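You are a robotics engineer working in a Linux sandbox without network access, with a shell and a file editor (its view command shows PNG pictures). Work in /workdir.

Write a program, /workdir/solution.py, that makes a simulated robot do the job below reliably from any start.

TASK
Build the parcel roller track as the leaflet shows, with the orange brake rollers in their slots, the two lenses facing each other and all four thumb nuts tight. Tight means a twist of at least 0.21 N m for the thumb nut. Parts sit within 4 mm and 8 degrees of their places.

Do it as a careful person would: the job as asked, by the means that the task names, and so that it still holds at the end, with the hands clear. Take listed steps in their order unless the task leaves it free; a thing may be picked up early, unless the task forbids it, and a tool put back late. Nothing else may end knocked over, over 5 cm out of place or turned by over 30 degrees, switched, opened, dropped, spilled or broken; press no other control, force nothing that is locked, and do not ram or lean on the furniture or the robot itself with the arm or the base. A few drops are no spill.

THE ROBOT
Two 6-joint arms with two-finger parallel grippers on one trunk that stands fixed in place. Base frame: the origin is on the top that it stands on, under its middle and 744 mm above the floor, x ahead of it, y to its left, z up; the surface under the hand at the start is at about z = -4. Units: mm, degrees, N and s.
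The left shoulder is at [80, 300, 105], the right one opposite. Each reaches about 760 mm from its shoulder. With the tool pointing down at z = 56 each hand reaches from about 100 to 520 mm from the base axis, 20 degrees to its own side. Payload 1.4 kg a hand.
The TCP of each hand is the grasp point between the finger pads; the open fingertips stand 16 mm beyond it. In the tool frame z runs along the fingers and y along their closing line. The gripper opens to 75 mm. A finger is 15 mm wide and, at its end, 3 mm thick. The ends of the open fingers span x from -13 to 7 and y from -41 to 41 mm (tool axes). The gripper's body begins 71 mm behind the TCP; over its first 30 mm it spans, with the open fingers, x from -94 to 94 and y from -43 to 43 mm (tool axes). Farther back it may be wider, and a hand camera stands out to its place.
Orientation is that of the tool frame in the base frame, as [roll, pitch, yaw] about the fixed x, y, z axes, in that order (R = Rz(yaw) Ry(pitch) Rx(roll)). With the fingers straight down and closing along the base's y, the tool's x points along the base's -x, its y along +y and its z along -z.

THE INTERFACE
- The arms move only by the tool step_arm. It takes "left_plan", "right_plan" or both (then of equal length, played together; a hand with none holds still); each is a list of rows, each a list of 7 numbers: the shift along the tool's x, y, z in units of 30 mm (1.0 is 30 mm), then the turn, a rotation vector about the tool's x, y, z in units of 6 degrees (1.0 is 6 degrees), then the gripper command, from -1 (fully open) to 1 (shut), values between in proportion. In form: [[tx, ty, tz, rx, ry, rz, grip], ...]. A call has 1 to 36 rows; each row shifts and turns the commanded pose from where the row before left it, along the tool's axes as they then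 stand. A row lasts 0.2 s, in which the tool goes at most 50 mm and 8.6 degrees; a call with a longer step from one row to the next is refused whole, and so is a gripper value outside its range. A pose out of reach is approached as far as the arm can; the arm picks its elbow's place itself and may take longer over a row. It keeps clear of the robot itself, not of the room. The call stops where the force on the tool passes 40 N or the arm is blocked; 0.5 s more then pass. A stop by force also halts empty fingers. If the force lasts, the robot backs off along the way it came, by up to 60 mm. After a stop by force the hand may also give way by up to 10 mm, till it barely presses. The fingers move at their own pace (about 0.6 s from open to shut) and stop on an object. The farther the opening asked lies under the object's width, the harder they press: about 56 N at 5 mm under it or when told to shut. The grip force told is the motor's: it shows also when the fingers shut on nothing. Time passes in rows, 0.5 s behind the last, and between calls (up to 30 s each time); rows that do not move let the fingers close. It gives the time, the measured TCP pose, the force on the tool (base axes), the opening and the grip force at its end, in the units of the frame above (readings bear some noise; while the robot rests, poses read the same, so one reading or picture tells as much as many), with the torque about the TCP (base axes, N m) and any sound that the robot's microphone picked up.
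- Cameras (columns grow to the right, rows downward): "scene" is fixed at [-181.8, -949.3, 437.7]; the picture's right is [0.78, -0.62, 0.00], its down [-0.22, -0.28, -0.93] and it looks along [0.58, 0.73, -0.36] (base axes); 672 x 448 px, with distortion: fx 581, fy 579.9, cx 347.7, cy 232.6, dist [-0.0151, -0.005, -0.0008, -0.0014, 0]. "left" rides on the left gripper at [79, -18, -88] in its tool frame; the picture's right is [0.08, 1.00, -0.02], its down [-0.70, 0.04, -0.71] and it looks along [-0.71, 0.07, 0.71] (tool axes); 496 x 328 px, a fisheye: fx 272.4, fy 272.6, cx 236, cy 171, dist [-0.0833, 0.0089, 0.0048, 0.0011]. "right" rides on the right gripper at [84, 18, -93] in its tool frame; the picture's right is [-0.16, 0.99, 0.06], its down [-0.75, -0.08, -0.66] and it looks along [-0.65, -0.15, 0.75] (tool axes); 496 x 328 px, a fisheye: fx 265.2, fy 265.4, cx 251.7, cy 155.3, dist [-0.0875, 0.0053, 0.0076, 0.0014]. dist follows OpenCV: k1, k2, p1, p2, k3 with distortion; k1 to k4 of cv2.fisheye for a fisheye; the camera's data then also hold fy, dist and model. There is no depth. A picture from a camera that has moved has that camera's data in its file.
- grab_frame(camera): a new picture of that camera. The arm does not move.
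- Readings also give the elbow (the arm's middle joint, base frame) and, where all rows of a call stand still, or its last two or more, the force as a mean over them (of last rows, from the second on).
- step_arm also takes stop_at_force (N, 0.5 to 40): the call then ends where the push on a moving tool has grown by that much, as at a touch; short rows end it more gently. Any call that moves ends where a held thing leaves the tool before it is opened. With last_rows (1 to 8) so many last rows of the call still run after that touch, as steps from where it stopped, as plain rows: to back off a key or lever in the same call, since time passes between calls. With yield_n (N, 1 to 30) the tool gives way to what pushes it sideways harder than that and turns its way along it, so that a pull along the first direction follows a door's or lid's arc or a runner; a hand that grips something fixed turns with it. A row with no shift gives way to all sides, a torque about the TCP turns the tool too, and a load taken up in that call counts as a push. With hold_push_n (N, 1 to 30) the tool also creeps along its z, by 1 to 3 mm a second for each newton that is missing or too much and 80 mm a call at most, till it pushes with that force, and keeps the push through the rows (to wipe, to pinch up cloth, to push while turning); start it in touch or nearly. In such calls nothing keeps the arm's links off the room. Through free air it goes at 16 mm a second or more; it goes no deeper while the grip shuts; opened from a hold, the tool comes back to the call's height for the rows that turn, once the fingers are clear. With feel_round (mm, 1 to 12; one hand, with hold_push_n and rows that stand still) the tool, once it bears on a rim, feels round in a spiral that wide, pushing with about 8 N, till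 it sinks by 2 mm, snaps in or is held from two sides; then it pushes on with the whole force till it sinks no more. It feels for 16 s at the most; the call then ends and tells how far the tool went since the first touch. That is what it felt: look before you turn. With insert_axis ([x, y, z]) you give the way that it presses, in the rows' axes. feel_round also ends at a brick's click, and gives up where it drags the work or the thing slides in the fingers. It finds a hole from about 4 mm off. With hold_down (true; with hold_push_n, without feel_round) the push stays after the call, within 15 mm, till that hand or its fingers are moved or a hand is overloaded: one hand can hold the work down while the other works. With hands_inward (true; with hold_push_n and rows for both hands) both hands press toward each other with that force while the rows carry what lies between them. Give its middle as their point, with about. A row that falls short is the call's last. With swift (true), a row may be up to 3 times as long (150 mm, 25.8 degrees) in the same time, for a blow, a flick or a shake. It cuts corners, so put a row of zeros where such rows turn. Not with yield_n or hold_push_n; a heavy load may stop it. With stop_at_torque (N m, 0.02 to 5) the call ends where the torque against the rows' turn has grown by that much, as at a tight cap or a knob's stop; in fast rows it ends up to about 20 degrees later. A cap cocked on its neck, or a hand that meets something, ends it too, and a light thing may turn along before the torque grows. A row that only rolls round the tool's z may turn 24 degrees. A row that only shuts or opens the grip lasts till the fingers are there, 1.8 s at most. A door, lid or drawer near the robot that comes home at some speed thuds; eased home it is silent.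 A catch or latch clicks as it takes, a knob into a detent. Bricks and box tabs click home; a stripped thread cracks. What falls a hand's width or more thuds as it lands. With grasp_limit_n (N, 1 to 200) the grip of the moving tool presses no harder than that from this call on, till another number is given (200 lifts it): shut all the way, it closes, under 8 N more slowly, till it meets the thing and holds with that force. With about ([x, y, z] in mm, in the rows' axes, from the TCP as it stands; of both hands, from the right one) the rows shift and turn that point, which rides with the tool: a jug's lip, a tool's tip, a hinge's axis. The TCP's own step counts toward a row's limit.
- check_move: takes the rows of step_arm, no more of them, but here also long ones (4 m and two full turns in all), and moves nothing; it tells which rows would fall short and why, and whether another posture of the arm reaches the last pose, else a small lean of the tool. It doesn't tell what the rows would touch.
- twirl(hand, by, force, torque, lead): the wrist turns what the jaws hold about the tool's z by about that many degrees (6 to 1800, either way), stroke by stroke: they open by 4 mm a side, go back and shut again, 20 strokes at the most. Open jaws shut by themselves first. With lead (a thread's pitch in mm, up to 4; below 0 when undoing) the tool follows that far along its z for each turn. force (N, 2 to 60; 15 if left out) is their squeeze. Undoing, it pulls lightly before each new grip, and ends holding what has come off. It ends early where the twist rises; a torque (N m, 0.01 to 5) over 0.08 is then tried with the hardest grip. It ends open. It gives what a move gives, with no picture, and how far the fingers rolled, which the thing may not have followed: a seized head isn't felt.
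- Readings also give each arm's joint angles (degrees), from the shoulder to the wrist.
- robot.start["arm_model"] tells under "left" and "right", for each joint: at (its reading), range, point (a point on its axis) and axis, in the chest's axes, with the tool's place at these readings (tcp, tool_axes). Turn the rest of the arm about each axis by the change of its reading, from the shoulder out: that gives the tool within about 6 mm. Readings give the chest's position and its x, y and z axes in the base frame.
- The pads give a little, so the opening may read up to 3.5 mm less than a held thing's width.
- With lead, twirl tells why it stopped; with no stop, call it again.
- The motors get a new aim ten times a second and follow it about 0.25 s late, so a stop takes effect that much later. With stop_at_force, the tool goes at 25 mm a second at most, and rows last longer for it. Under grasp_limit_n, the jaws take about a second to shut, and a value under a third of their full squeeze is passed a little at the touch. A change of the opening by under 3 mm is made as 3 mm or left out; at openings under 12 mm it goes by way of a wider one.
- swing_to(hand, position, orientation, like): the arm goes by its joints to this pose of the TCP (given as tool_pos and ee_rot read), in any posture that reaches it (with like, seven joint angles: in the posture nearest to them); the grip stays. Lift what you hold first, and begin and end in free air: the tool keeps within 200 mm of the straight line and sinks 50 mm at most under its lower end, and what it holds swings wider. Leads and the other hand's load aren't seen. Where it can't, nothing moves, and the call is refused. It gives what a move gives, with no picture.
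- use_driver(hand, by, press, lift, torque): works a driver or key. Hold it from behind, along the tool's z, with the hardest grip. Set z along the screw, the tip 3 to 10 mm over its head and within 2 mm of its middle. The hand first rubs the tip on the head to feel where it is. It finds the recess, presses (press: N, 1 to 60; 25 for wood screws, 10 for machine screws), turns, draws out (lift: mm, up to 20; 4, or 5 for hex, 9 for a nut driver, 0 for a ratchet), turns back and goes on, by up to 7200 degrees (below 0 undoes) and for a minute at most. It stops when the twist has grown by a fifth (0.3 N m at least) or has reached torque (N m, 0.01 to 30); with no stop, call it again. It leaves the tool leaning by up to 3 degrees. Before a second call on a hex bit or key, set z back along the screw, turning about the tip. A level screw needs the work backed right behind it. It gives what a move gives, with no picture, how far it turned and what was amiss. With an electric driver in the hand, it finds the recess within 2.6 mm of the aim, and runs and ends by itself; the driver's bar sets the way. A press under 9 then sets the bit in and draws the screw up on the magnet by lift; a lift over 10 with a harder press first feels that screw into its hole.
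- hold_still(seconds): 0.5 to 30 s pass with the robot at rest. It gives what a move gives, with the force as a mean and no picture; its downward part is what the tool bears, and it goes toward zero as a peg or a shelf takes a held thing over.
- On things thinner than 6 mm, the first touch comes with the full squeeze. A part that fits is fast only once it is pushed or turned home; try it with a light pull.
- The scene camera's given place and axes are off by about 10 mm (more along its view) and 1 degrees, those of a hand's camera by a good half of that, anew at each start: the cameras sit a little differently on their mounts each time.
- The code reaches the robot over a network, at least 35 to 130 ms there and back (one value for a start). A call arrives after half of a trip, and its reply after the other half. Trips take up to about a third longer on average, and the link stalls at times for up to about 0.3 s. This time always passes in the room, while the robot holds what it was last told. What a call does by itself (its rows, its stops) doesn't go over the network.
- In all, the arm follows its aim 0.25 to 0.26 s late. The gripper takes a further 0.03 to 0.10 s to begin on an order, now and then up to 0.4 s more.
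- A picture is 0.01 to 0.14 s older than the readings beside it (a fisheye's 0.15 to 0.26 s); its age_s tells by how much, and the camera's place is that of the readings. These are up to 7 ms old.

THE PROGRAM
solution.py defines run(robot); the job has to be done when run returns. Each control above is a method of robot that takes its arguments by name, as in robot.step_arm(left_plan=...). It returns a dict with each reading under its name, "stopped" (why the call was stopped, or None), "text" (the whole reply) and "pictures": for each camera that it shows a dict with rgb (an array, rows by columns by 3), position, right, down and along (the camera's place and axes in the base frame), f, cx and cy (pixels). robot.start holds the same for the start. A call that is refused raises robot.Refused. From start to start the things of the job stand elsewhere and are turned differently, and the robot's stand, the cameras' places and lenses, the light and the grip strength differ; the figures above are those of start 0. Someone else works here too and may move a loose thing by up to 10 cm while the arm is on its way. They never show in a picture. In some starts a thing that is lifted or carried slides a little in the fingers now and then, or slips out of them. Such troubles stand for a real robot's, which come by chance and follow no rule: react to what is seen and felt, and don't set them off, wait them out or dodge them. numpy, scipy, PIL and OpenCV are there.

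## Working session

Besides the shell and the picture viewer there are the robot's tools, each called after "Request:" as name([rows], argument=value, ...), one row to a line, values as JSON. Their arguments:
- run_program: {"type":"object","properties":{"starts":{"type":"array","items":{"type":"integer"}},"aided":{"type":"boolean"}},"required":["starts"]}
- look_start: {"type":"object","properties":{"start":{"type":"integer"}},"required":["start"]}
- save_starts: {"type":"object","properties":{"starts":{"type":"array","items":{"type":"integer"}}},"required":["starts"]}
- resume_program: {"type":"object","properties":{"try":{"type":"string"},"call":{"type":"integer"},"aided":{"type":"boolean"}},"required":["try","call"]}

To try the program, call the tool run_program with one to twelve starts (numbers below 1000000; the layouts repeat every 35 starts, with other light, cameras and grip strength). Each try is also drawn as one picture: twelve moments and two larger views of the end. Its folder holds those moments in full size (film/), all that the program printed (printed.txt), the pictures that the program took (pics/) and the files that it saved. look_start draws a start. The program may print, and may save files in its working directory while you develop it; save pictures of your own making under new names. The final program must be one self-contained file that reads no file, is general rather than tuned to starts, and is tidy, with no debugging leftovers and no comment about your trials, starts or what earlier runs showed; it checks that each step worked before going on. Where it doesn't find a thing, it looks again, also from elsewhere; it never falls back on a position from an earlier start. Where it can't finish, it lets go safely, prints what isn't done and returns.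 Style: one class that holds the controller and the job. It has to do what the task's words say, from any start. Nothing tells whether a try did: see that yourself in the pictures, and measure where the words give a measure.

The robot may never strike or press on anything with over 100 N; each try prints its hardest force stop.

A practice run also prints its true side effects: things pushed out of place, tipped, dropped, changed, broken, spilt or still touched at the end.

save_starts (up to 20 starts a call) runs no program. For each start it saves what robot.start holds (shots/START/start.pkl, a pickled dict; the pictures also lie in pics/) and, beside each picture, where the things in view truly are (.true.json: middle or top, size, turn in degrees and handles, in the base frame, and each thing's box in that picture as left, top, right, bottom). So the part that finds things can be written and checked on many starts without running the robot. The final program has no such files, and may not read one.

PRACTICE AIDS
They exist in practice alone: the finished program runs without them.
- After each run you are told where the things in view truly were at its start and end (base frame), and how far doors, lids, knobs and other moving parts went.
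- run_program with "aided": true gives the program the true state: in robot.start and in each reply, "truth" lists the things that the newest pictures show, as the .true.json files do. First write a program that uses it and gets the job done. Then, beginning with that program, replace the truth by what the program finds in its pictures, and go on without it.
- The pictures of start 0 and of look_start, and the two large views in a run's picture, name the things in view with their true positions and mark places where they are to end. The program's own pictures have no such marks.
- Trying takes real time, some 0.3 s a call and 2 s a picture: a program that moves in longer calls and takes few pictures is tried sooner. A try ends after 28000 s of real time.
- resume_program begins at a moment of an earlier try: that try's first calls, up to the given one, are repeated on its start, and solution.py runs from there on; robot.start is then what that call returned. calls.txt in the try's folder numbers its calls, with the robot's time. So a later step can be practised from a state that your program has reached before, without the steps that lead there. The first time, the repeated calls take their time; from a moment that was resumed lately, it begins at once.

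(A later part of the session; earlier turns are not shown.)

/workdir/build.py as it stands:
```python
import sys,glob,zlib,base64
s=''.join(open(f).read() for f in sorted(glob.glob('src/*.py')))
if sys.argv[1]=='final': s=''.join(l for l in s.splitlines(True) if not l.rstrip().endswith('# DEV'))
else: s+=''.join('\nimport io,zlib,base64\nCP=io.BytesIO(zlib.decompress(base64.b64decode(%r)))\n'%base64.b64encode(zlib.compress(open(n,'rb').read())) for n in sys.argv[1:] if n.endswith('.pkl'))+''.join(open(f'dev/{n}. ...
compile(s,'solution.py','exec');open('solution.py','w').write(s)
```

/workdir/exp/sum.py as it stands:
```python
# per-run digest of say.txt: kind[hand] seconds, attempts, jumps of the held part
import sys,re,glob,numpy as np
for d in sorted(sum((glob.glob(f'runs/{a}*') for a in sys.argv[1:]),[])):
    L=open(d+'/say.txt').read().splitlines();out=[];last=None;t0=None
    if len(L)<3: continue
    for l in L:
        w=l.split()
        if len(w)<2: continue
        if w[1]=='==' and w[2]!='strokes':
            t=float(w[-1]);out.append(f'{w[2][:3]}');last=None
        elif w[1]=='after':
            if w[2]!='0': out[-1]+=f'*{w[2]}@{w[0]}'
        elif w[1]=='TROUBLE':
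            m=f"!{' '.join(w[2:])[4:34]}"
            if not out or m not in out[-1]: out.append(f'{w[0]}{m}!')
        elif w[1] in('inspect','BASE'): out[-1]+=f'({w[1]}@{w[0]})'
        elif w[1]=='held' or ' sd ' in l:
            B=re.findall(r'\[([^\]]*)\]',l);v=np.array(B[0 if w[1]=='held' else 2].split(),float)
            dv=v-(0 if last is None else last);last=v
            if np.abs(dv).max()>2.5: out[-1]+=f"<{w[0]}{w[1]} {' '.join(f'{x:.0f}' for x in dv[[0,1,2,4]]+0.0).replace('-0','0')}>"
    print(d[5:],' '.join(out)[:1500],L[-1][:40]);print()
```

```bash
cd /workdir; grep -E ' (==|find|TROUBLE|after)' runs/036_start142/say.txt | head -32 | sed -E 's/ +/ /g' | cut -c1-120; python3 build.py full; rm -rf tmp/src_v6; cp -r src tmp/src_v6
```

```text
2 == roller right 1.94 [ 0. 0. -1.] [-0. 0. 10.] [ 219.75 -470.71] to [-54. 0.] True t 382.8
18 TROUBLE the roller isn't where it should be
31 find roller [0.1 0.04]
113 find roller [0.73 0.01]
113 == roller right 1.94 [ 0. 0. -1.] [-0. 0. 10.] [ 229.48 -412.59] to [-54. 0.] True t 579.9
144 after 0 0.93 [-0.93 -0.59 -0.64 0.02 -0.18 0.06] base [ 10.61 -13.59 0. 0. 0. 0.7 ]
144 == roller right 2.21 [ 0. 0. -1.] [-0. 0. 10.] [ 241.75 -354.53] to [54. 0.] True t 638.2
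158 TROUBLE the roller isn't where it should be
169 find roller [0.02 0.02]
251 find roller [0.66]
251 == roller left 2.58 [ 0. 0. -1.] [-0. 0. 10.] [407.92 395.4 ] to [-126. 0.] True t 817.2
281 after 0 0.92 [ 0.8 0.1 -0.18 -0. -0.01 0.48] base [ 10.99 -13.83 0. 0. 0. 0.69]
281 == roller right 2.84 [ 0. 0. -1.] [-0. 0. 10.] [ 329.07 -277.82] to [54. 0.] True t 872.7
298 TROUBLE the roller isn't where it should be
309 find roller [0.02 0.02]
391 find roller [0.05]
391 == roller right 2.26 [ 0. 0. -1.] [-0. 0. 10.] [ 236.16 -473.53] to [126. 0.] True t 1056.0
418 after 0 0.91 [-1.03 -0.11 -0.42 0.22 0.01 0.24] base [ 10.24 -13.9 0. 0. 0. 0.72]
500 find roller [0.05]
500 == roller left 2.62 [ 0. 0. -1.] [-0. 0. 10.] [388. 277.92] to [54. 0.] True t 1238.1
514 TROUBLE the roller isn't where it should be
527 find roller [0.45 0.12 0. ]
527 == roller right 2.07 [ 0. 0. -1.] [-0. 0. 10.] [ 253.08 -297.02] to [54. 0.] True t 1294.9
556 after 0 0.9 [-0.73 -0.61 -0.4 0.05 0.26 0.13] base [ 10.6 -14.46 0. 0. 0. 0.67]
638 find roller [0.06 0.04]
638 == roller left 5.34 [ 0.1 0. -0.99] [-1.05 0. 9.95] [499.68 104.64] to [-90. 0.] True t 1477.7
656 TROUBLE the roller isn't where it should be
667 find roller []
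749 find roller []
749 TROUBLE no roller is seen
829 find roller []
829 TROUBLE no roller is seen
```

Request:
run_program(starts=[146,147,148,149,151,152,153,157,158,160,161,162])

```text
start 146: the program ran to its end; ended at 2522 s after 1349 calls; force stops 0; side effects: none; picture: runs/037_start146/film.png
truly, at the start (base frame, mm): track base middle [262.0, -3.0, 35.0], turned -93.0 degrees; slotted rail middle [458.0, 189.0, 13.0], turned -91.0 degrees; guide bar middle [508.0, 275.0, 7.0], turned -91.0 degrees; slotted rail middle [435.0, -170.0, 13.0], turned -88.0 degrees; guide bar middle [517.0, -375.0, 7.0], turned 89.0 degrees; roller middle [307.0, 429.0, 16.0], turned -78.0 degrees; roller middle [293.0, -403.0, 16.0], turned -98.0 degrees; roller middle [331.0, 322.0, 16.0], turned -78.0 degrees; roller middle [315.0, -241.0, 16.0], turned -98.0 degrees; brake roller middle [342.0, 269.0, 16.0], turned -78.0 degrees; roller middle [300.0, -349.0, 16.0], turned -98.0 degrees; brake roller middle [319.0, 375.0, 16.0], turned -78.0 degrees; roller middle [307.0, -295.0, 16.0], turned -98.0 degrees; end stop middle [347.0, -474.0, 38.0], turned -101.0 degrees; light sensor middle [582.0, 229.0, 21.0], turned 10.0 degrees; reflector middle [161.0, 264.0, 21.0], turned -121.0 degrees
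truly, at the end (base frame, mm): track base middle [262.0, -3.0, 35.0], turned -93.0 degrees; slotted rail middle [197.0, 0.0, 25.0], turned -93.0 degrees; guide bar middle [197.0, 0.0, 51.0], turned 87.0 degrees; slotted rail middle [327.0, -7.0, 25.0], turned -93.0 degrees; guide bar middle [327.0, -6.0, 51.0], turned -93.0 degrees; roller middle [267.0, 116.0, 33.0], turned -93.0 degrees; roller middle [256.0, -123.0, 33.0], turned -93.0 degrees; roller middle [267.0, 82.0, 33.0], turned -93.0 degrees; roller middle [260.0, -55.0, 33.0], turned -93.0 degrees; brake roller middle [261.0, -20.0, 33.0], turned -93.0 degrees; roller middle [265.0, 14.0, 33.0], turned -93.0 degrees; brake roller middle [255.0, -88.0, 33.0], turned -93.0 degrees; roller middle [265.0, 47.0, 33.0], turned -93.0 degrees; end stop middle [252.0, -178.0, 45.0], turned -93.0 degrees; light sensor middle [207.0, 174.0, 59.0], turned -93.0 degrees; reflector middle [337.0, 167.0, 59.0], turned -93.0 degrees
The track is built.

start 147: the program ran to its end; ended at 2537 s after 1326 calls; force stops 0; side effects: none; picture: runs/037_start147/film.png
truly, at the start (base frame, mm): track base middle [282.0, 73.0, 35.0], turned -82.0 degrees; slotted rail middle [449.0, 321.0, 11.0], turned -88.0 degrees; guide bar middle [527.0, 152.0, 4.0], turned -82.0 degrees; slotted rail middle [458.0, -160.0, 11.0], turned -91.0 degrees; guide bar middle [527.0, -155.0, 4.0], turned -82.0 degrees; roller middle [249.0, 507.0, 14.0], turned -71.0 degrees; roller middle [330.0, -350.0, 14.0], turned -89.0 degrees; roller middle [288.0, 397.0, 14.0], turned -71.0 degrees; roller middle [326.0, -177.0, 14.0], turned -89.0 degrees; brake roller middle [307.0, 342.0, 14.0], turned -71.0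 degrees; roller middle [329.0, -294.0, 14.0], turned -89.0 degrees; brake roller middle [268.0, 452.0, 14.0], turned -71.0 degrees; roller middle [327.0, -235.0, 14.0], turned -89.0 degrees; end stop middle [233.0, -422.0, 38.0], turned 120.0 degrees; light sensor middle [183.0, 592.0, 19.0], turned -79.0 degrees; reflector middle [550.0, 408.0, 19.0], turned -60.0 degrees
truly, at the end (base frame, mm): track base middle [282.0, 73.0, 35.0], turned -82.0 degrees; slotted rail middle [351.0, 83.0, 24.0], turned -82.0 degrees; guide bar middle [213.0, 63.0, 52.0], turned -82.0 degrees; slotted rail middle [212.0, 64.0, 24.0], turned -82.0 degrees; guide bar middle [352.0, 83.0, 52.0], turned -82.0 degrees; roller middle [267.0, 164.0, 32.0], turned -82.0 degrees; roller middle [290.0, 20.0, 32.0], turned -82.0 degrees; roller middle [265.0, 200.0, 32.0], turned -82.0 degrees; roller middle [301.0, -53.0, 32.0], turned -82.0 degrees; brake roller middle [293.0, -16.0, 32.0], turned -82.0 degrees; roller middle [274.0, 127.0, 32.0], turned -82.0 degrees; brake roller middle [285.0, 56.0, 32.0], turned -82.0 degrees; roller middle [280.0, 91.0, 32.0], turned -82.0 degrees; end stop middle [308.0, -113.0, 45.0], turned 98.0 degrees; light sensor middle [187.0, 248.0, 61.0], turned -82.0 degrees; reflector middle [325.0, 268.0, 61.0], turned -82.0 degrees
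777 REFUSED swing_to it found no way there; nothing moved
778 REFUSED swing_to it found no way there; nothing moved
781 REFUSED swing_to it found no way there; nothing moved
783 REFUSED swing_to it found no way there; nothing moved
785 REFUSED swing_to it found no way there; nothing moved
791 REFUSED swing_to it found no way there; nothing moved
792 REFUSED swing_to it found no way there; nothing moved
795 REFUSED swing_to it found no way there; nothing moved
797 REFUSED swing_to it found no way there; nothing moved
799 REFUSED swing_to it found no way there; nothing moved
Mishap: a nut doesn't get tight
The track is built.

start 148: the program ran to its end; ended at 2487 s after 1192 calls; force stops 0; side effects: none; picture: runs/037_start148/film.png
truly, at the start (base frame, mm): track base middle [294.0, -50.0, 38.0], turned -98.0 degrees; slotted rail middle [462.0, 183.0, 13.0], turned -94.0 degrees; guide bar middle [529.0, 227.0, 6.0], turned -101.0 degrees; slotted rail middle [407.0, -273.0, 13.0], turned -103.0 degrees; guide bar middle [457.0, -296.0, 6.0], turned -99.0 degrees; roller middle [313.0, 405.0, 16.0], turned -100.0 degrees; roller middle [235.0, -480.0, 16.0], turned -98.0 degrees; roller middle [291.0, 284.0, 16.0], turned -100.0 degrees; roller middle [260.0, -298.0, 16.0], turned -98.0 degrees; brake roller middle [280.0, 224.0, 16.0], turned -100.0 degrees; roller middle [243.0, -419.0, 16.0], turned -98.0 degrees; brake roller middle [302.0, 345.0, 16.0], turned -100.0 degrees; roller middle [251.0, -359.0, 16.0], turned -98.0 degrees; end stop middle [85.0, -542.0, 41.0], turned 65.0 degrees; light sensor middle [629.0, 262.0, 22.0], turned 180.0 degrees; reflector middle [249.0, 471.0, 22.0], turned 132.0 degrees
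truly, at the end (base frame, mm): track base middle [294.0, -50.0, 38.0], turned -98.0 degrees; slotted rail middle [221.0, -41.0, 27.0], turned -98.0 degrees; guide bar middle [221.0, -40.0, 55.0], turned -98.0 degrees; slotted rail middle [366.0, -60.0, 27.0], turned -98.0 degrees; guide bar middle [366.0, -61.0, 55.0], turned -98.0 degrees; roller middle [308.0, 43.0, 35.0], turned -98.0 degrees; roller middle [277.0, -183.0, 35.0], turned -98.0 degrees; roller middle [314.0, 81.0, 35.0], turned -98.0 degrees; roller middle [298.0, -31.0, 35.0], turned -98.0 degrees; brake roller middle [292.0, -70.0, 35.0], turned -98.0 degrees; roller middle [303.0, 5.0, 35.0], turned -98.0 degrees; brake roller middle [282.0, -145.0, 35.0], turned -98.0 degrees; roller middle [288.0, -107.0, 35.0], turned -98.0 degrees; end stop middle [267.0, -245.0, 49.0], turned 82.0 degrees; light sensor middle [248.0, 153.0, 65.0], turned -97.0 degrees; reflector middle [392.0, 133.0, 65.0], turned -98.0 degrees
The track is built.

start 149: the program ran to its end; ended at 2619 s after 1295 calls; force stops 0; side effects: none; picture: runs/037_start149/film.png
truly, at the start (base frame, mm): track base middle [232.0, 22.0, 39.0], turned -85.0 degrees; slotted rail middle [348.0, 261.0, 16.0], turned -79.0 degrees; guide bar middle [406.0, 260.0, 9.0], turned -76.0 degrees; slotted rail middle [379.0, -153.0, 16.0], turned -82.0 degrees; guide bar middle [464.0, -232.0, 9.0], turned -90.0 degrees; roller middle [189.0, 476.0, 19.0], turned -84.0 degrees; roller middle [277.0, -415.0, 19.0], turned -84.0 degrees; roller middle [202.0, 359.0, 19.0], turned -84.0 degrees; roller middle [257.0, -240.0, 19.0], turned -84.0 degrees; brake roller middle [208.0, 300.0, 19.0], turned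 -84.0 degrees; roller middle [271.0, -357.0, 19.0], turned -84.0 degrees; brake roller middle [195.0, 417.0, 19.0], turned -84.0 degrees; roller middle [264.0, -296.0, 19.0], turned -84.0 degrees; end stop middle [236.0, -505.0, 42.0], turned 114.0 degrees; light sensor middle [333.0, 548.0, 24.0], turned -63.0 degrees; reflector middle [29.0, 449.0, 24.0], turned 74.0 degrees
truly, at the end (base frame, mm): track base middle [232.0, 22.0, 39.0], turned -85.0 degrees; slotted rail middle [302.0, 27.0, 29.0], turned -85.0 degrees; guide bar middle [302.0, 28.0, 56.0], turned -85.0 degrees; slotted rail middle [161.0, 16.0, 29.0], turned 95.0 degrees; guide bar middle [162.0, 15.0, 56.0], turned -85.0 degrees; roller middle [224.0, 149.0, 37.0], turned -85.0 degrees; roller middle [245.0, -106.0, 37.0], turned -85.0 degrees; roller middle [225.0, 75.0, 37.0], turned 95.0 degrees; roller middle [228.0, 39.0, 37.0], turned -85.0 degrees; brake roller middle [237.0, -70.0, 37.0], turned 95.0 degrees; roller middle [239.0, -32.0, 37.0], turned -85.0 degrees; brake roller middle [235.0, 4.0, 37.0], turned -85.0 degrees; roller middle [222.0, 112.0, 37.0], turned -85.0 degrees; end stop middle [247.0, -167.0, 50.0], turned 95.0 degrees; light sensor middle [147.0, 203.0, 65.0], turned -85.0 degrees; reflector middle [287.0, 215.0, 65.0], turned -85.0 degrees
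Mishap: the nut doesn't go in
Mishap: the nut was set down, to be sought afresh
The track is built.

start 151: the program ran to its end; ended at 2505 s after 1226 calls; force stops 0; side effects: none; picture: runs/037_start151/film.png
truly, at the start (base frame, mm): track base middle [298.0, -90.0, 40.0], turned -88.0 degrees; slotted rail middle [436.0, 57.0, 17.0], turned -79.0 degrees; guide bar middle [496.0, 135.0, 10.0], turned -87.0 degrees; slotted rail middle [439.0, -302.0, 17.0], turned -84.0 degrees; guide bar middle [497.0, -301.0, 10.0], turned -84.0 degrees; roller middle [274.0, 342.0, 19.0], turned -88.0 degrees; roller middle [308.0, -522.0, 19.0], turned -84.0 degrees; roller middle [277.0, 226.0, 19.0], turned -88.0 degrees; roller middle [289.0, -349.0, 19.0], turned -84.0 degrees; brake roller middle [278.0, 168.0, 19.0], turned -88.0 degrees; roller middle [302.0, -465.0, 19.0], turned -84.0 degrees; brake roller middle [275.0, 284.0, 19.0], turned -88.0 degrees; roller middle [296.0, -407.0, 19.0], turned -84.0 degrees; end stop middle [374.0, -617.0, 43.0], turned 98.0 degrees; light sensor middle [215.0, 413.0, 25.0], turned 64.0 degrees; reflector middle [396.0, 363.0, 25.0], turned 131.0 degrees
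truly, at the end (base frame, mm): track base middle [298.0, -90.0, 40.0], turned -88.0 degrees; slotted rail middle [228.0, -92.0, 30.0], turned -88.0 degrees; guide bar middle [230.0, -92.0, 57.0], turned -88.0 degrees; slotted rail middle [367.0, -88.0, 30.0], turned 92.0 degrees; guide bar middle [367.0, -87.0, 57.0], turned -88.0 degrees; roller middle [295.0, 37.0, 37.0], turned -88.0 degrees; roller middle [300.0, -143.0, 37.0], turned -88.0 degrees; roller middle [298.0, -35.0, 37.0], turned -88.0 degrees; roller middle [295.0, 1.0, 37.0], turned -88.0 degrees; brake roller middle [302.0, -180.0, 37.0], turned 92.0 degrees; roller middle [303.0, -216.0, 37.0], turned -89.0 degrees; brake roller middle [300.0, -107.0, 37.0], turned -88.0 degrees; roller middle [299.0, -71.0, 37.0], turned -88.0 degrees; end stop middle [304.0, -276.0, 50.0], turned 92.0 degrees; reflector middle [361.0, 98.0, 66.0], turned -89.0 degrees; thumb nut middle [362.0, 69.0, 75.0], turned -32.0 degrees
The track is built.

start 152: the program ran to its end; ended at 2360 s after 1172 calls; force stops 0; side effects: none; picture: runs/037_start152/film.png
truly, at the start (base frame, mm): track base middle [310.0, -28.0, 37.0], turned -81.0 degrees; slotted rail middle [425.0, 151.0, 14.0], turned -87.0 degrees; guide bar middle [482.0, 231.0, 6.0], turned -85.0 degrees; slotted rail middle [495.0, -225.0, 14.0], turned -73.0 degrees; guide bar middle [546.0, -200.0, 6.0], turned -81.0 degrees; roller middle [217.0, 409.0, 16.0], turned -97.0 degrees; roller middle [383.0, -441.0, 16.0], turned -82.0 degrees; roller middle [201.0, 293.0, 16.0], turned -97.0 degrees; roller middle [358.0, -266.0, 16.0], turned -82.0 degrees; brake roller middle [194.0, 234.0, 16.0], turned -97.0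 degrees; roller middle [375.0, -383.0, 16.0], turned -82.0 degrees; brake roller middle [209.0, 351.0, 16.0], turned -97.0 degrees; roller middle [366.0, -324.0, 16.0], turned -82.0 degrees; end stop middle [401.0, -538.0, 40.0], turned 64.0 degrees; light sensor middle [537.0, 346.0, 22.0], turned -106.0 degrees; reflector middle [296.0, 491.0, 22.0], turned 105.0 degrees
truly, at the end (base frame, mm): track base middle [310.0, -28.0, 37.0], turned -81.0 degrees; slotted rail middle [379.0, -17.0, 27.0], turned -81.0 degrees; guide bar middle [379.0, -17.0, 54.0], turned -80.0 degrees; slotted rail middle [241.0, -40.0, 27.0], turned -81.0 degrees; guide bar middle [242.0, -40.0, 54.0], turned 99.0 degrees; roller middle [288.0, 98.0, 35.0], turned -81.0 degrees; roller middle [318.0, -83.0, 35.0], turned -81.0 degrees; roller middle [300.0, 25.0, 35.0], turned -81.0 degrees; roller middle [306.0, -10.0, 35.0], turned -81.0 degrees; brake roller middle [326.0, -118.0, 35.0], turned 99.0 degrees; roller middle [294.0, 61.0, 35.0], turned -81.0 degrees; brake roller middle [312.0, -47.0, 35.0], turned 99.0 degrees; roller middle [330.0, -155.0, 35.0], turned -81.0 degrees; end stop middle [341.0, -214.0, 47.0], turned 99.0 degrees; reflector middle [349.0, 168.0, 63.0], turned -81.0 degrees; thumb nut middle [354.0, 139.0, 72.0], turned 114.0 degrees
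Mishap: the rail isn't where it should be
The track is built.

start 153: the program ran to its end; ended at 3472 s after 1935 calls; force stops 0; side effects: none; picture: runs/037_start153/film.png
truly, at the start (base frame, mm): track base middle [233.0, 183.0, 31.0], turned -89.0 degrees; slotted rail middle [411.0, 403.0, 8.0], turned -94.0 degrees; guide bar middle [474.0, 455.0, 1.0], turned -99.0 degrees; slotted rail middle [440.0, -54.0, 8.0], turned -84.0 degrees; guide bar middle [491.0, -49.0, 1.0], turned -89.0 degrees; roller middle [228.0, 616.0, 11.0], turned -118.0 degrees; roller middle [329.0, -255.0, 11.0], turned -89.0 degrees; roller middle [174.0, 513.0, 11.0], turned -118.0 degrees; roller middle [326.0, -81.0, 11.0], turned -89.0 degrees; brake roller middle [147.0, 461.0, 11.0], turned -118.0 degrees; roller middle [328.0, -197.0, 11.0], turned -89.0 degrees; brake roller middle [201.0, 564.0, 11.0], turned -118.0 degrees; roller middle [327.0, -139.0, 11.0], turned -89.0 degrees; end stop middle [215.0, -343.0, 34.0], turned 75.0 degrees; light sensor middle [329.0, 633.0, 16.0], turned 41.0 degrees; reflector middle [193.0, 707.0, 16.0], turned 68.0 degrees
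truly, at the end (base frame, mm): track base middle [233.0, 184.0, 31.0], turned -89.0 degrees; slotted rail middle [162.0, 182.0, 21.0], turned 91.0 degrees; guide bar middle [302.0, 183.0, 48.0], turned 91.0 degrees; slotted rail middle [302.0, 184.0, 21.0], turned -89.0 degrees; guide bar middle [164.0, 182.0, 48.0], turned -89.0 degrees; roller middle [234.0, 237.0, 29.0], turned 91.0 degrees; roller middle [234.0, 56.0, 29.0], turned -90.0 degrees; roller middle [234.0, 273.0, 29.0], turned -89.0 degrees; roller middle [230.0, 310.0, 29.0], turned 91.0 degrees; brake roller middle [235.0, 165.0, 29.0], turned -89.0 degrees; roller middle [235.0, 201.0, 29.0], turned -89.0 degrees; brake roller middle [234.0, 93.0, 29.0], turned -90.0 degrees; roller middle [236.0, 128.0, 29.0], turned -89.0 degrees; end stop middle [234.0, -3.0, 41.0], turned 91.0 degrees; light sensor middle [162.0, 368.0, 57.0], turned -90.0 degrees; reflector middle [300.0, 370.0, 57.0], turned -89.0 degrees
Mishap: the roller doesn't go in
Mishap: the roller was set down, to be sought afresh
Mishap: the roller doesn't go in
Mishap: the roller was set down, to be sought afresh
The track is built.

start 157: the program ran to its end; ended at 3276 s after 1743 calls; force stops 0; side effects: none; picture: runs/037_start157/film.png
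truly, at the start (base frame, mm): track base middle [326.0, 74.0, 38.0], turned -82.0 degrees; slotted rail middle [428.0, 276.0, 12.0], turned 103.0 degrees; guide bar middle [485.0, 340.0, 5.0], turned -76.0 degrees; slotted rail middle [488.0, -121.0, 12.0], turned -88.0 degrees; guide bar middle [562.0, -155.0, 5.0], turned -86.0 degrees; roller middle [269.0, 507.0, 16.0], turned -82.0 degrees; roller middle [384.0, -358.0, 15.0], turned -82.0 degrees; roller middle [285.0, 383.0, 16.0], turned -82.0 degrees; roller middle [359.0, -172.0, 15.0], turned -82.0 degrees; brake roller middle [293.0, 321.0, 16.0], turned -82.0 degrees; roller middle [376.0, -296.0, 15.0], turned -82.0 degrees; brake roller middle [277.0, 445.0, 16.0], turned -82.0 degrees; roller middle [368.0, -234.0, 15.0], turned -82.0 degrees; end stop middle [500.0, -427.0, 41.0], turned 122.0 degrees; light sensor middle [105.0, 410.0, 21.0], turned 9.0 degrees; reflector middle [586.0, 462.0, 21.0], turned -140.0 degrees
truly, at the end (base frame, mm): track base middle [326.0, 74.0, 38.0], turned -82.0 degrees; slotted rail middle [400.0, 84.0, 26.0], turned 98.0 degrees; guide bar middle [400.0, 84.0, 55.0], turned -83.0 degrees; slotted rail middle [253.0, 64.0, 26.0], turned -82.0 degrees; guide bar middle [253.0, 64.0, 55.0], turned -82.0 degrees; roller middle [320.0, 132.0, 35.0], turned -82.0 degrees; roller middle [315.0, 170.0, 35.0], turned -82.0 degrees; roller middle [310.0, 209.0, 35.0], turned -82.0 degrees; roller middle [346.0, -61.0, 35.0], turned -82.0 degrees; brake roller middle [339.0, -22.0, 35.0], turned -82.0 degrees; roller middle [336.0, 16.0, 35.0], turned -83.0 degrees; brake roller middle [330.0, 56.0, 35.0], turned -82.0 degrees; roller middle [325.0, 93.0, 35.0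], turned -82.0 degrees; end stop middle [352.0, -125.0, 49.0], turned 98.0 degrees; light sensor middle [226.0, 261.0, 65.0], turned -83.0 degrees; reflector middle [374.0, 281.0, 65.0], turned -83.0 degrees
Mishap: the sensor can't be reached by the fingers
Mishap: the sensor can't be reached by the fingers
Mishap: the sensor can't be reached by the fingers
Mishap: the sensor can't be reached by the fingers
Mishap: the sensor can't be reached by the fingers
Mishap: the sensor can't be reached by the fingers
Mishap: the sensor can't be reached by the fingers
Mishap: the sensor can't be reached by the fingers
The track is built.

start 158: the program ran to its end; ended at 2498 s after 1312 calls; force stops 0; side effects: none; picture: runs/037_start158/film.png
truly, at the start (base frame, mm): track base middle [264.0, 256.0, 34.0], turned -81.0 degrees; slotted rail middle [370.0, 513.0, 9.0], turned -88.0 degrees; guide bar middle [447.0, 468.0, 1.0], turned -79.0 degrees; slotted rail middle [436.0, 112.0, 9.0], turned -81.0 degrees; guide bar middle [506.0, 28.0, 1.0], turned -79.0 degrees; roller middle [192.0, 687.0, 12.0], turned -81.0 degrees; roller middle [335.0, -172.0, 12.0], turned -81.0 degrees; roller middle [212.0, 564.0, 12.0], turned -81.0 degrees; roller middle [304.0, 13.0, 12.0], turned -81.0 degrees; brake roller middle [222.0, 503.0, 12.0], turned -81.0 degrees; roller middle [325.0, -113.0, 12.0], turned -81.0 degrees; brake roller middle [202.0, 626.0, 12.0], turned -81.0 degrees; roller middle [315.0, -51.0, 12.0], turned -81.0 degrees; end stop middle [353.0, -236.0, 37.0], turned 116.0 degrees; light sensor middle [53.0, 518.0, 17.0], turned 75.0 degrees; reflector middle [290.0, 744.0, 17.0], turned 159.0 degrees
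truly, at the end (base frame, mm): track base middle [264.0, 256.0, 34.0], turned -81.0 degrees; slotted rail middle [189.0, 244.0, 23.0], turned 99.0 degrees; guide bar middle [336.0, 270.0, 51.0], turned 99.0 degrees; slotted rail middle [336.0, 269.0, 23.0], turned -81.0 degrees; guide bar middle [191.0, 243.0, 51.0], turned -80.0 degrees; roller middle [261.0, 277.0, 31.0], turned -80.0 degrees; roller middle [286.0, 123.0, 31.0], turned -80.0 degrees; roller middle [255.0, 315.0, 31.0], turned -80.0 degrees; roller middle [242.0, 391.0, 31.0], turned -80.0 degrees; brake roller middle [265.0, 238.0, 31.0], turned -80.0 degrees; roller middle [272.0, 199.0, 31.0], turned -80.0 degrees; brake roller middle [277.0, 162.0, 31.0], turned -80.0 degrees; roller middle [249.0, 353.0, 31.0], turned -80.0 degrees; end stop middle [296.0, 60.0, 45.0], turned 99.0 degrees; light sensor middle [158.0, 440.0, 61.0], turned -80.0 degrees; reflector middle [304.0, 464.0, 61.0], turned -81.0 degrees
The track is built.

start 160: the program ran to its end; ended at 2519 s after 1223 calls; force stops 0; side effects: none; picture: runs/037_start160/film.png
truly, at the start (base frame, mm): track base middle [284.0, 184.0, 33.0], turned -81.0 degrees; slotted rail middle [458.0, 325.0, 10.0], turned -90.0 degrees; guide bar middle [517.0, 339.0, 3.0], turned -90.0 degrees; slotted rail middle [435.0, -47.0, 10.0], turned -88.0 degrees; guide bar middle [489.0, -98.0, 3.0], turned -88.0 degrees; roller middle [282.0, 601.0, 13.0], turned -75.0 degrees; roller middle [234.0, -247.0, 13.0], turned -88.0 degrees; roller middle [311.0, 493.0, 13.0], turned -75.0 degrees; roller middle [229.0, -81.0, 13.0], turned -88.0 degrees; brake roller middle [325.0, 438.0, 13.0], turned -75.0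 degrees; roller middle [232.0, -193.0, 13.0], turned -88.0 degrees; brake roller middle [296.0, 547.0, 13.0], turned -75.0 degrees; roller middle [231.0, -137.0, 13.0], turned -88.0 degrees; end stop middle [264.0, -314.0, 35.0], turned -85.0 degrees; light sensor middle [154.0, 661.0, 18.0], turned -121.0 degrees; reflector middle [76.0, 593.0, 18.0], turned 129.0 degrees
truly, at the end (base frame, mm): track base middle [284.0, 183.0, 33.0], turned -81.0 degrees; slotted rail middle [350.0, 194.0, 22.0], turned -81.0 degrees; guide bar middle [351.0, 194.0, 48.0], turned -81.0 degrees; slotted rail middle [218.0, 174.0, 22.0], turned -82.0 degrees; guide bar middle [218.0, 173.0, 48.0], turned -81.0 degrees; roller middle [273.0, 271.0, 30.0], turned -81.0 degrees; roller middle [293.0, 133.0, 30.0], turned -81.0 degrees; roller middle [283.0, 202.0, 30.0], turned -81.0 degrees; roller middle [267.0, 305.0, 30.0], turned -81.0 degrees; brake roller middle [299.0, 99.0, 30.0], turned -81.0 degrees; roller middle [302.0, 63.0, 30.0], turned -81.0 degrees; brake roller middle [287.0, 167.0, 30.0], turned -81.0 degrees; roller middle [276.0, 235.0, 30.0], turned 99.0 degrees; end stop middle [312.0, 5.0, 42.0], turned -82.0 degrees; light sensor middle [192.0, 350.0, 57.0], turned -82.0 degrees; reflector middle [324.0, 371.0, 57.0], turned -82.0 degrees
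The track is built.

start 161: the program ran to its end; ended at 2768 s after 1372 calls; force stops 0; side effects: none; picture: runs/037_start161/film.png
truly, at the start (base frame, mm): track base middle [300.0, 55.0, 43.0], turned -90.0 degrees; slotted rail middle [436.0, 310.0, 18.0], turned -83.0 degrees; guide bar middle [501.0, 299.0, 11.0], turned -89.0 degrees; slotted rail middle [428.0, -164.0, 18.0], turned -91.0 degrees; guide bar middle [499.0, -107.0, 11.0], turned -80.0 degrees; roller middle [305.0, 533.0, 21.0], turned -89.0 degrees; roller middle [298.0, -378.0, 21.0], turned -90.0 degrees; roller middle [307.0, 409.0, 21.0], turned -89.0 degrees; roller middle [299.0, -196.0, 21.0], turned -90.0 degrees; brake roller middle [308.0, 348.0, 21.0], turned -89.0 degrees; roller middle [298.0, -319.0, 21.0], turned -90.0 degrees; brake roller middle [306.0, 471.0, 21.0], turned -89.0 degrees; roller middle [298.0, -257.0, 21.0], turned -90.0 degrees; end stop middle [175.0, -443.0, 46.0], turned 69.0 degrees; light sensor middle [205.0, 308.0, 26.0], turned 68.0 degrees; reflector middle [575.0, 386.0, 26.0], turned 175.0 degrees
truly, at the end (base frame, mm): track base middle [300.0, 55.0, 43.0], turned -90.0 degrees; slotted rail middle [373.0, 55.0, 32.0], turned -90.0 degrees; guide bar middle [226.0, 56.0, 60.0], turned 89.0 degrees; slotted rail middle [226.0, 55.0, 32.0], turned -90.0 degrees; guide bar middle [373.0, 56.0, 60.0], turned -90.0 degrees; roller middle [299.0, 150.0, 40.0], turned -90.0 degrees; roller middle [297.0, -79.0, 40.0], turned -90.0 degrees; roller middle [299.0, 189.0, 40.0], turned -91.0 degrees; roller middle [297.0, -3.0, 40.0], turned -90.0 degrees; brake roller middle [297.0, 36.0, 40.0], turned -90.0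 degrees; roller middle [298.0, 112.0, 40.0], turned -90.0 degrees; brake roller middle [297.0, -40.0, 40.0], turned -90.0 degrees; roller middle [298.0, 75.0, 40.0], turned -91.0 degrees; end stop middle [298.0, -142.0, 54.0], turned 90.0 degrees; light sensor middle [228.0, 253.0, 70.0], turned -90.0 degrees; reflector middle [374.0, 251.0, 70.0], turned -91.0 degrees
Mishap: the nut doesn't go in
Mishap: the nut was set down, to be sought afresh
The track is built.

start 162: the program ran to its end; ended at 2479 s after 1705 calls; force stops 0; side effects: none; picture: runs/037_start162/film.png
truly, at the start (base frame, mm): track base middle [357.0, -29.0, 33.0], turned -95.0 degrees; slotted rail middle [497.0, 208.0, 9.0], turned -88.0 degrees; guide bar middle [554.0, 160.0, 2.0], turned -95.0 degrees; slotted rail middle [467.0, -300.0, 9.0], turned -94.0 degrees; guide bar middle [516.0, -274.0, 2.0], turned -96.0 degrees; roller middle [385.0, 391.0, 12.0], turned -97.0 degrees; roller middle [292.0, -450.0, 11.0], turned -86.0 degrees; roller middle [371.0, 274.0, 12.0], turned -97.0 degrees; roller middle [280.0, -273.0, 11.0], turned -86.0 degrees; brake roller middle [364.0, 215.0, 12.0], turned -97.0 degrees; roller middle [288.0, -391.0, 11.0], turned -86.0 degrees; brake roller middle [378.0, 332.0, 12.0], turned -97.0 degrees; roller middle [284.0, -332.0, 11.0], turned -86.0 degrees; end stop middle [194.0, -524.0, 36.0], turned 19.0 degrees; light sensor middle [188.0, 231.0, 17.0], turned -48.0 degrees; thumb nut middle [290.0, 494.0, -1.0], turned 15.0 degrees
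truly, at the end (base frame, mm): track base middle [357.0, -29.0, 33.0], turned -95.0 degrees; slotted rail middle [286.0, -23.0, 22.0], turned 85.0 degrees; guide bar middle [426.0, -37.0, 49.0], turned -96.0 degrees; slotted rail middle [426.0, -36.0, 22.0], turned -95.0 degrees; guide bar middle [224.0, 97.0, 0.0], turned -101.0 degrees; roller middle [370.0, 98.0, 30.0], turned -95.0 degrees; roller middle [352.0, -84.0, 30.0], turned -95.0 degrees; roller middle [366.0, 61.0, 30.0], turned -96.0 degrees; roller middle [363.0, 25.0, 30.0], turned -95.0 degrees; brake roller middle [356.0, -47.0, 30.0], turned -95.0 degrees; roller middle [343.0, -158.0, 30.0], turned -95.0 degrees; brake roller middle [349.0, -120.0, 30.0], turned -95.0 degrees; roller middle [357.0, -11.0, 30.0], turned -95.0 degrees; end stop middle [194.0, -524.0, 36.0], turned 19.0 degrees; light sensor middle [188.0, 231.0, 17.0], turned -48.0 degrees; thumb nut middle [290.0, 494.0, -1.0], turned 15.0 degrees
Mishap: the bar isn't where it should be
Mishap: the bar doesn't go in
Mishap: the bar was set down, to be sought afresh
Mishap: the bar doesn't go in
Mishap: the bar was set down, to be sought afresh
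Mishap: the bar doesn't go in
Mishap: the bar was set down, to be sought afresh
Mishap: the bar doesn't go in
Mishap: the bar was set down, to be sought afresh
Mishap: the bar doesn't go in
Mishap: the bar was set down, to be sought afresh
Mishap: the bar doesn't go in
Mishap: the bar was set down, to be sought afresh
Not done: bar, nut, nut, nut, nut, reflector, sensor, stop
```

```bash
cd /workdir; ls; wc -l src/*; OMP_NUM_THREADS=1 python3 exp/sum.py 037 2>&1 | cut -c1-220 | head -80
```

```text
build.py
dev
exp
old
pics
runs
shots
solution.py
src
start0
tmp
tools
   256 src/00_head.py
    31 src/05_init.py
   168 src/10_model.py
   309 src/20_vision.py
   203 src/30_motion.py
   345 src/40_survey.py
   125 src/50_plan.py
   375 src/60_handle.py
    74 src/70_job.py
     8 src/90_run.py
  1894 total
037_start146 rai rai rol rol rol rol rol rol bra bra bar bar*1@540 nut*4@617 nut nut nut*1@1121 ref(inspect@1265) sen(inspect@1304) sto(inspect@1343) 1349 real 3750.79 cpu 187.59

037_start147 rai rai rol rol rol rol rol rol bra bra<419hover -1 0 -4 -1> bar bar nut nut*1@688 876!t doesn't get tight! nut<972hover 0 0 -3 0> nut ref(inspect@1248) sen(inspect@1284) sto(inspect@1320) 1326 real 3830.21 

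037_start148 rai rai rol rol rol rol rol rol bra bra bar bar nut nut nut*1@808 nut*3@963 ref(inspect@1094) sen sen(inspect@1149) sto(inspect@1187) 1192 real 3874.28 cpu 177.27

037_start149 rai rai rol rol rol rol rol rol bra bra bar bar nut nut nut<765held 0 0 2 -6><777sunk7 3 0 -3 -8><793watch2 0 0 3 0> 886!nut doesn't go in! 898!nut was set down, to be sought! nut nut ref(inspect@1191) sen s

037_start151 rai rai rol rol rol rol rol rol bra bra bar bar nut nut nut nut<943near -3 0 0 2><1002sunk7 -1 0 1 -4><1005sunk7 10 0 -2 2><1007near 3 0 0 -1><1010watch2 -3 0 0 0><1018sunk7 -1 0 0 3>*5@1024 ref(inspect@1151

037_start152 rai*1@170 rai 177!rail isn't where it should be! rai rol rol rol rol rol rol bra bra bar bar nut*1@585 nut nut nut ref(inspect@1091) sen(inspect@1124) sto(inspect@1166) 1172 real 3650.37 cpu 170.21

037_start153 rai rai rol rol rol rol*1@350 rol 598!roller doesn't go in! 610!roller was set down, to be sou! rol rol 874!roller doesn't go in! 887!roller was set down, to be sou! rol bra bra bar*3@1090 bar nut nut nut nu

037_start157 rai rai rol rol rol rol rol rol bra bra bar bar nut nut nut<835held -1 0 -3 -2> nut*2@1036 ref(inspect@1192) sen 1240!sensor can't be reached by the! sen 1294!sensor can't be reached by the! sen 1347!sensor 

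037_start158 rai rai rol rol rol rol rol rol bra*2@432 bra bar*1@522 bar*1@587 nut nut*1@856 nut nut ref(inspect@1240) sen(inspect@1271) sto(inspect@1308) 1312 real 4178.49 cpu 184.42

037_start160 rai*1@178 rai rol rol rol rol rol rol bra bra bar bar nut*1@581 nut*1@712 nut nut ref(inspect@1143) sen(inspect@1178) sto(inspect@1219) 1223 real 3511.78 cpu 173.67

037_start161 rai rai rol rol rol*1@301 rol rol rol bra*1@432 bra bar bar<523watch2 1 0 3 0> nut nut nut nut 1083!nut doesn't go in! 1095!nut was set down, to be sought! nut*2@1161 ref(inspect@1298) sen(inspect@1328) sto(

037_start162 rai rai rol rol rol rol rol rol bra bra bar 448!bar isn't where it should be! bar bar 694!bar doesn't go in! 706!bar was set down, to be sought! bar<734watch2 3 -1 -1 0> 904!bar doesn't go in! 916!bar was se
```

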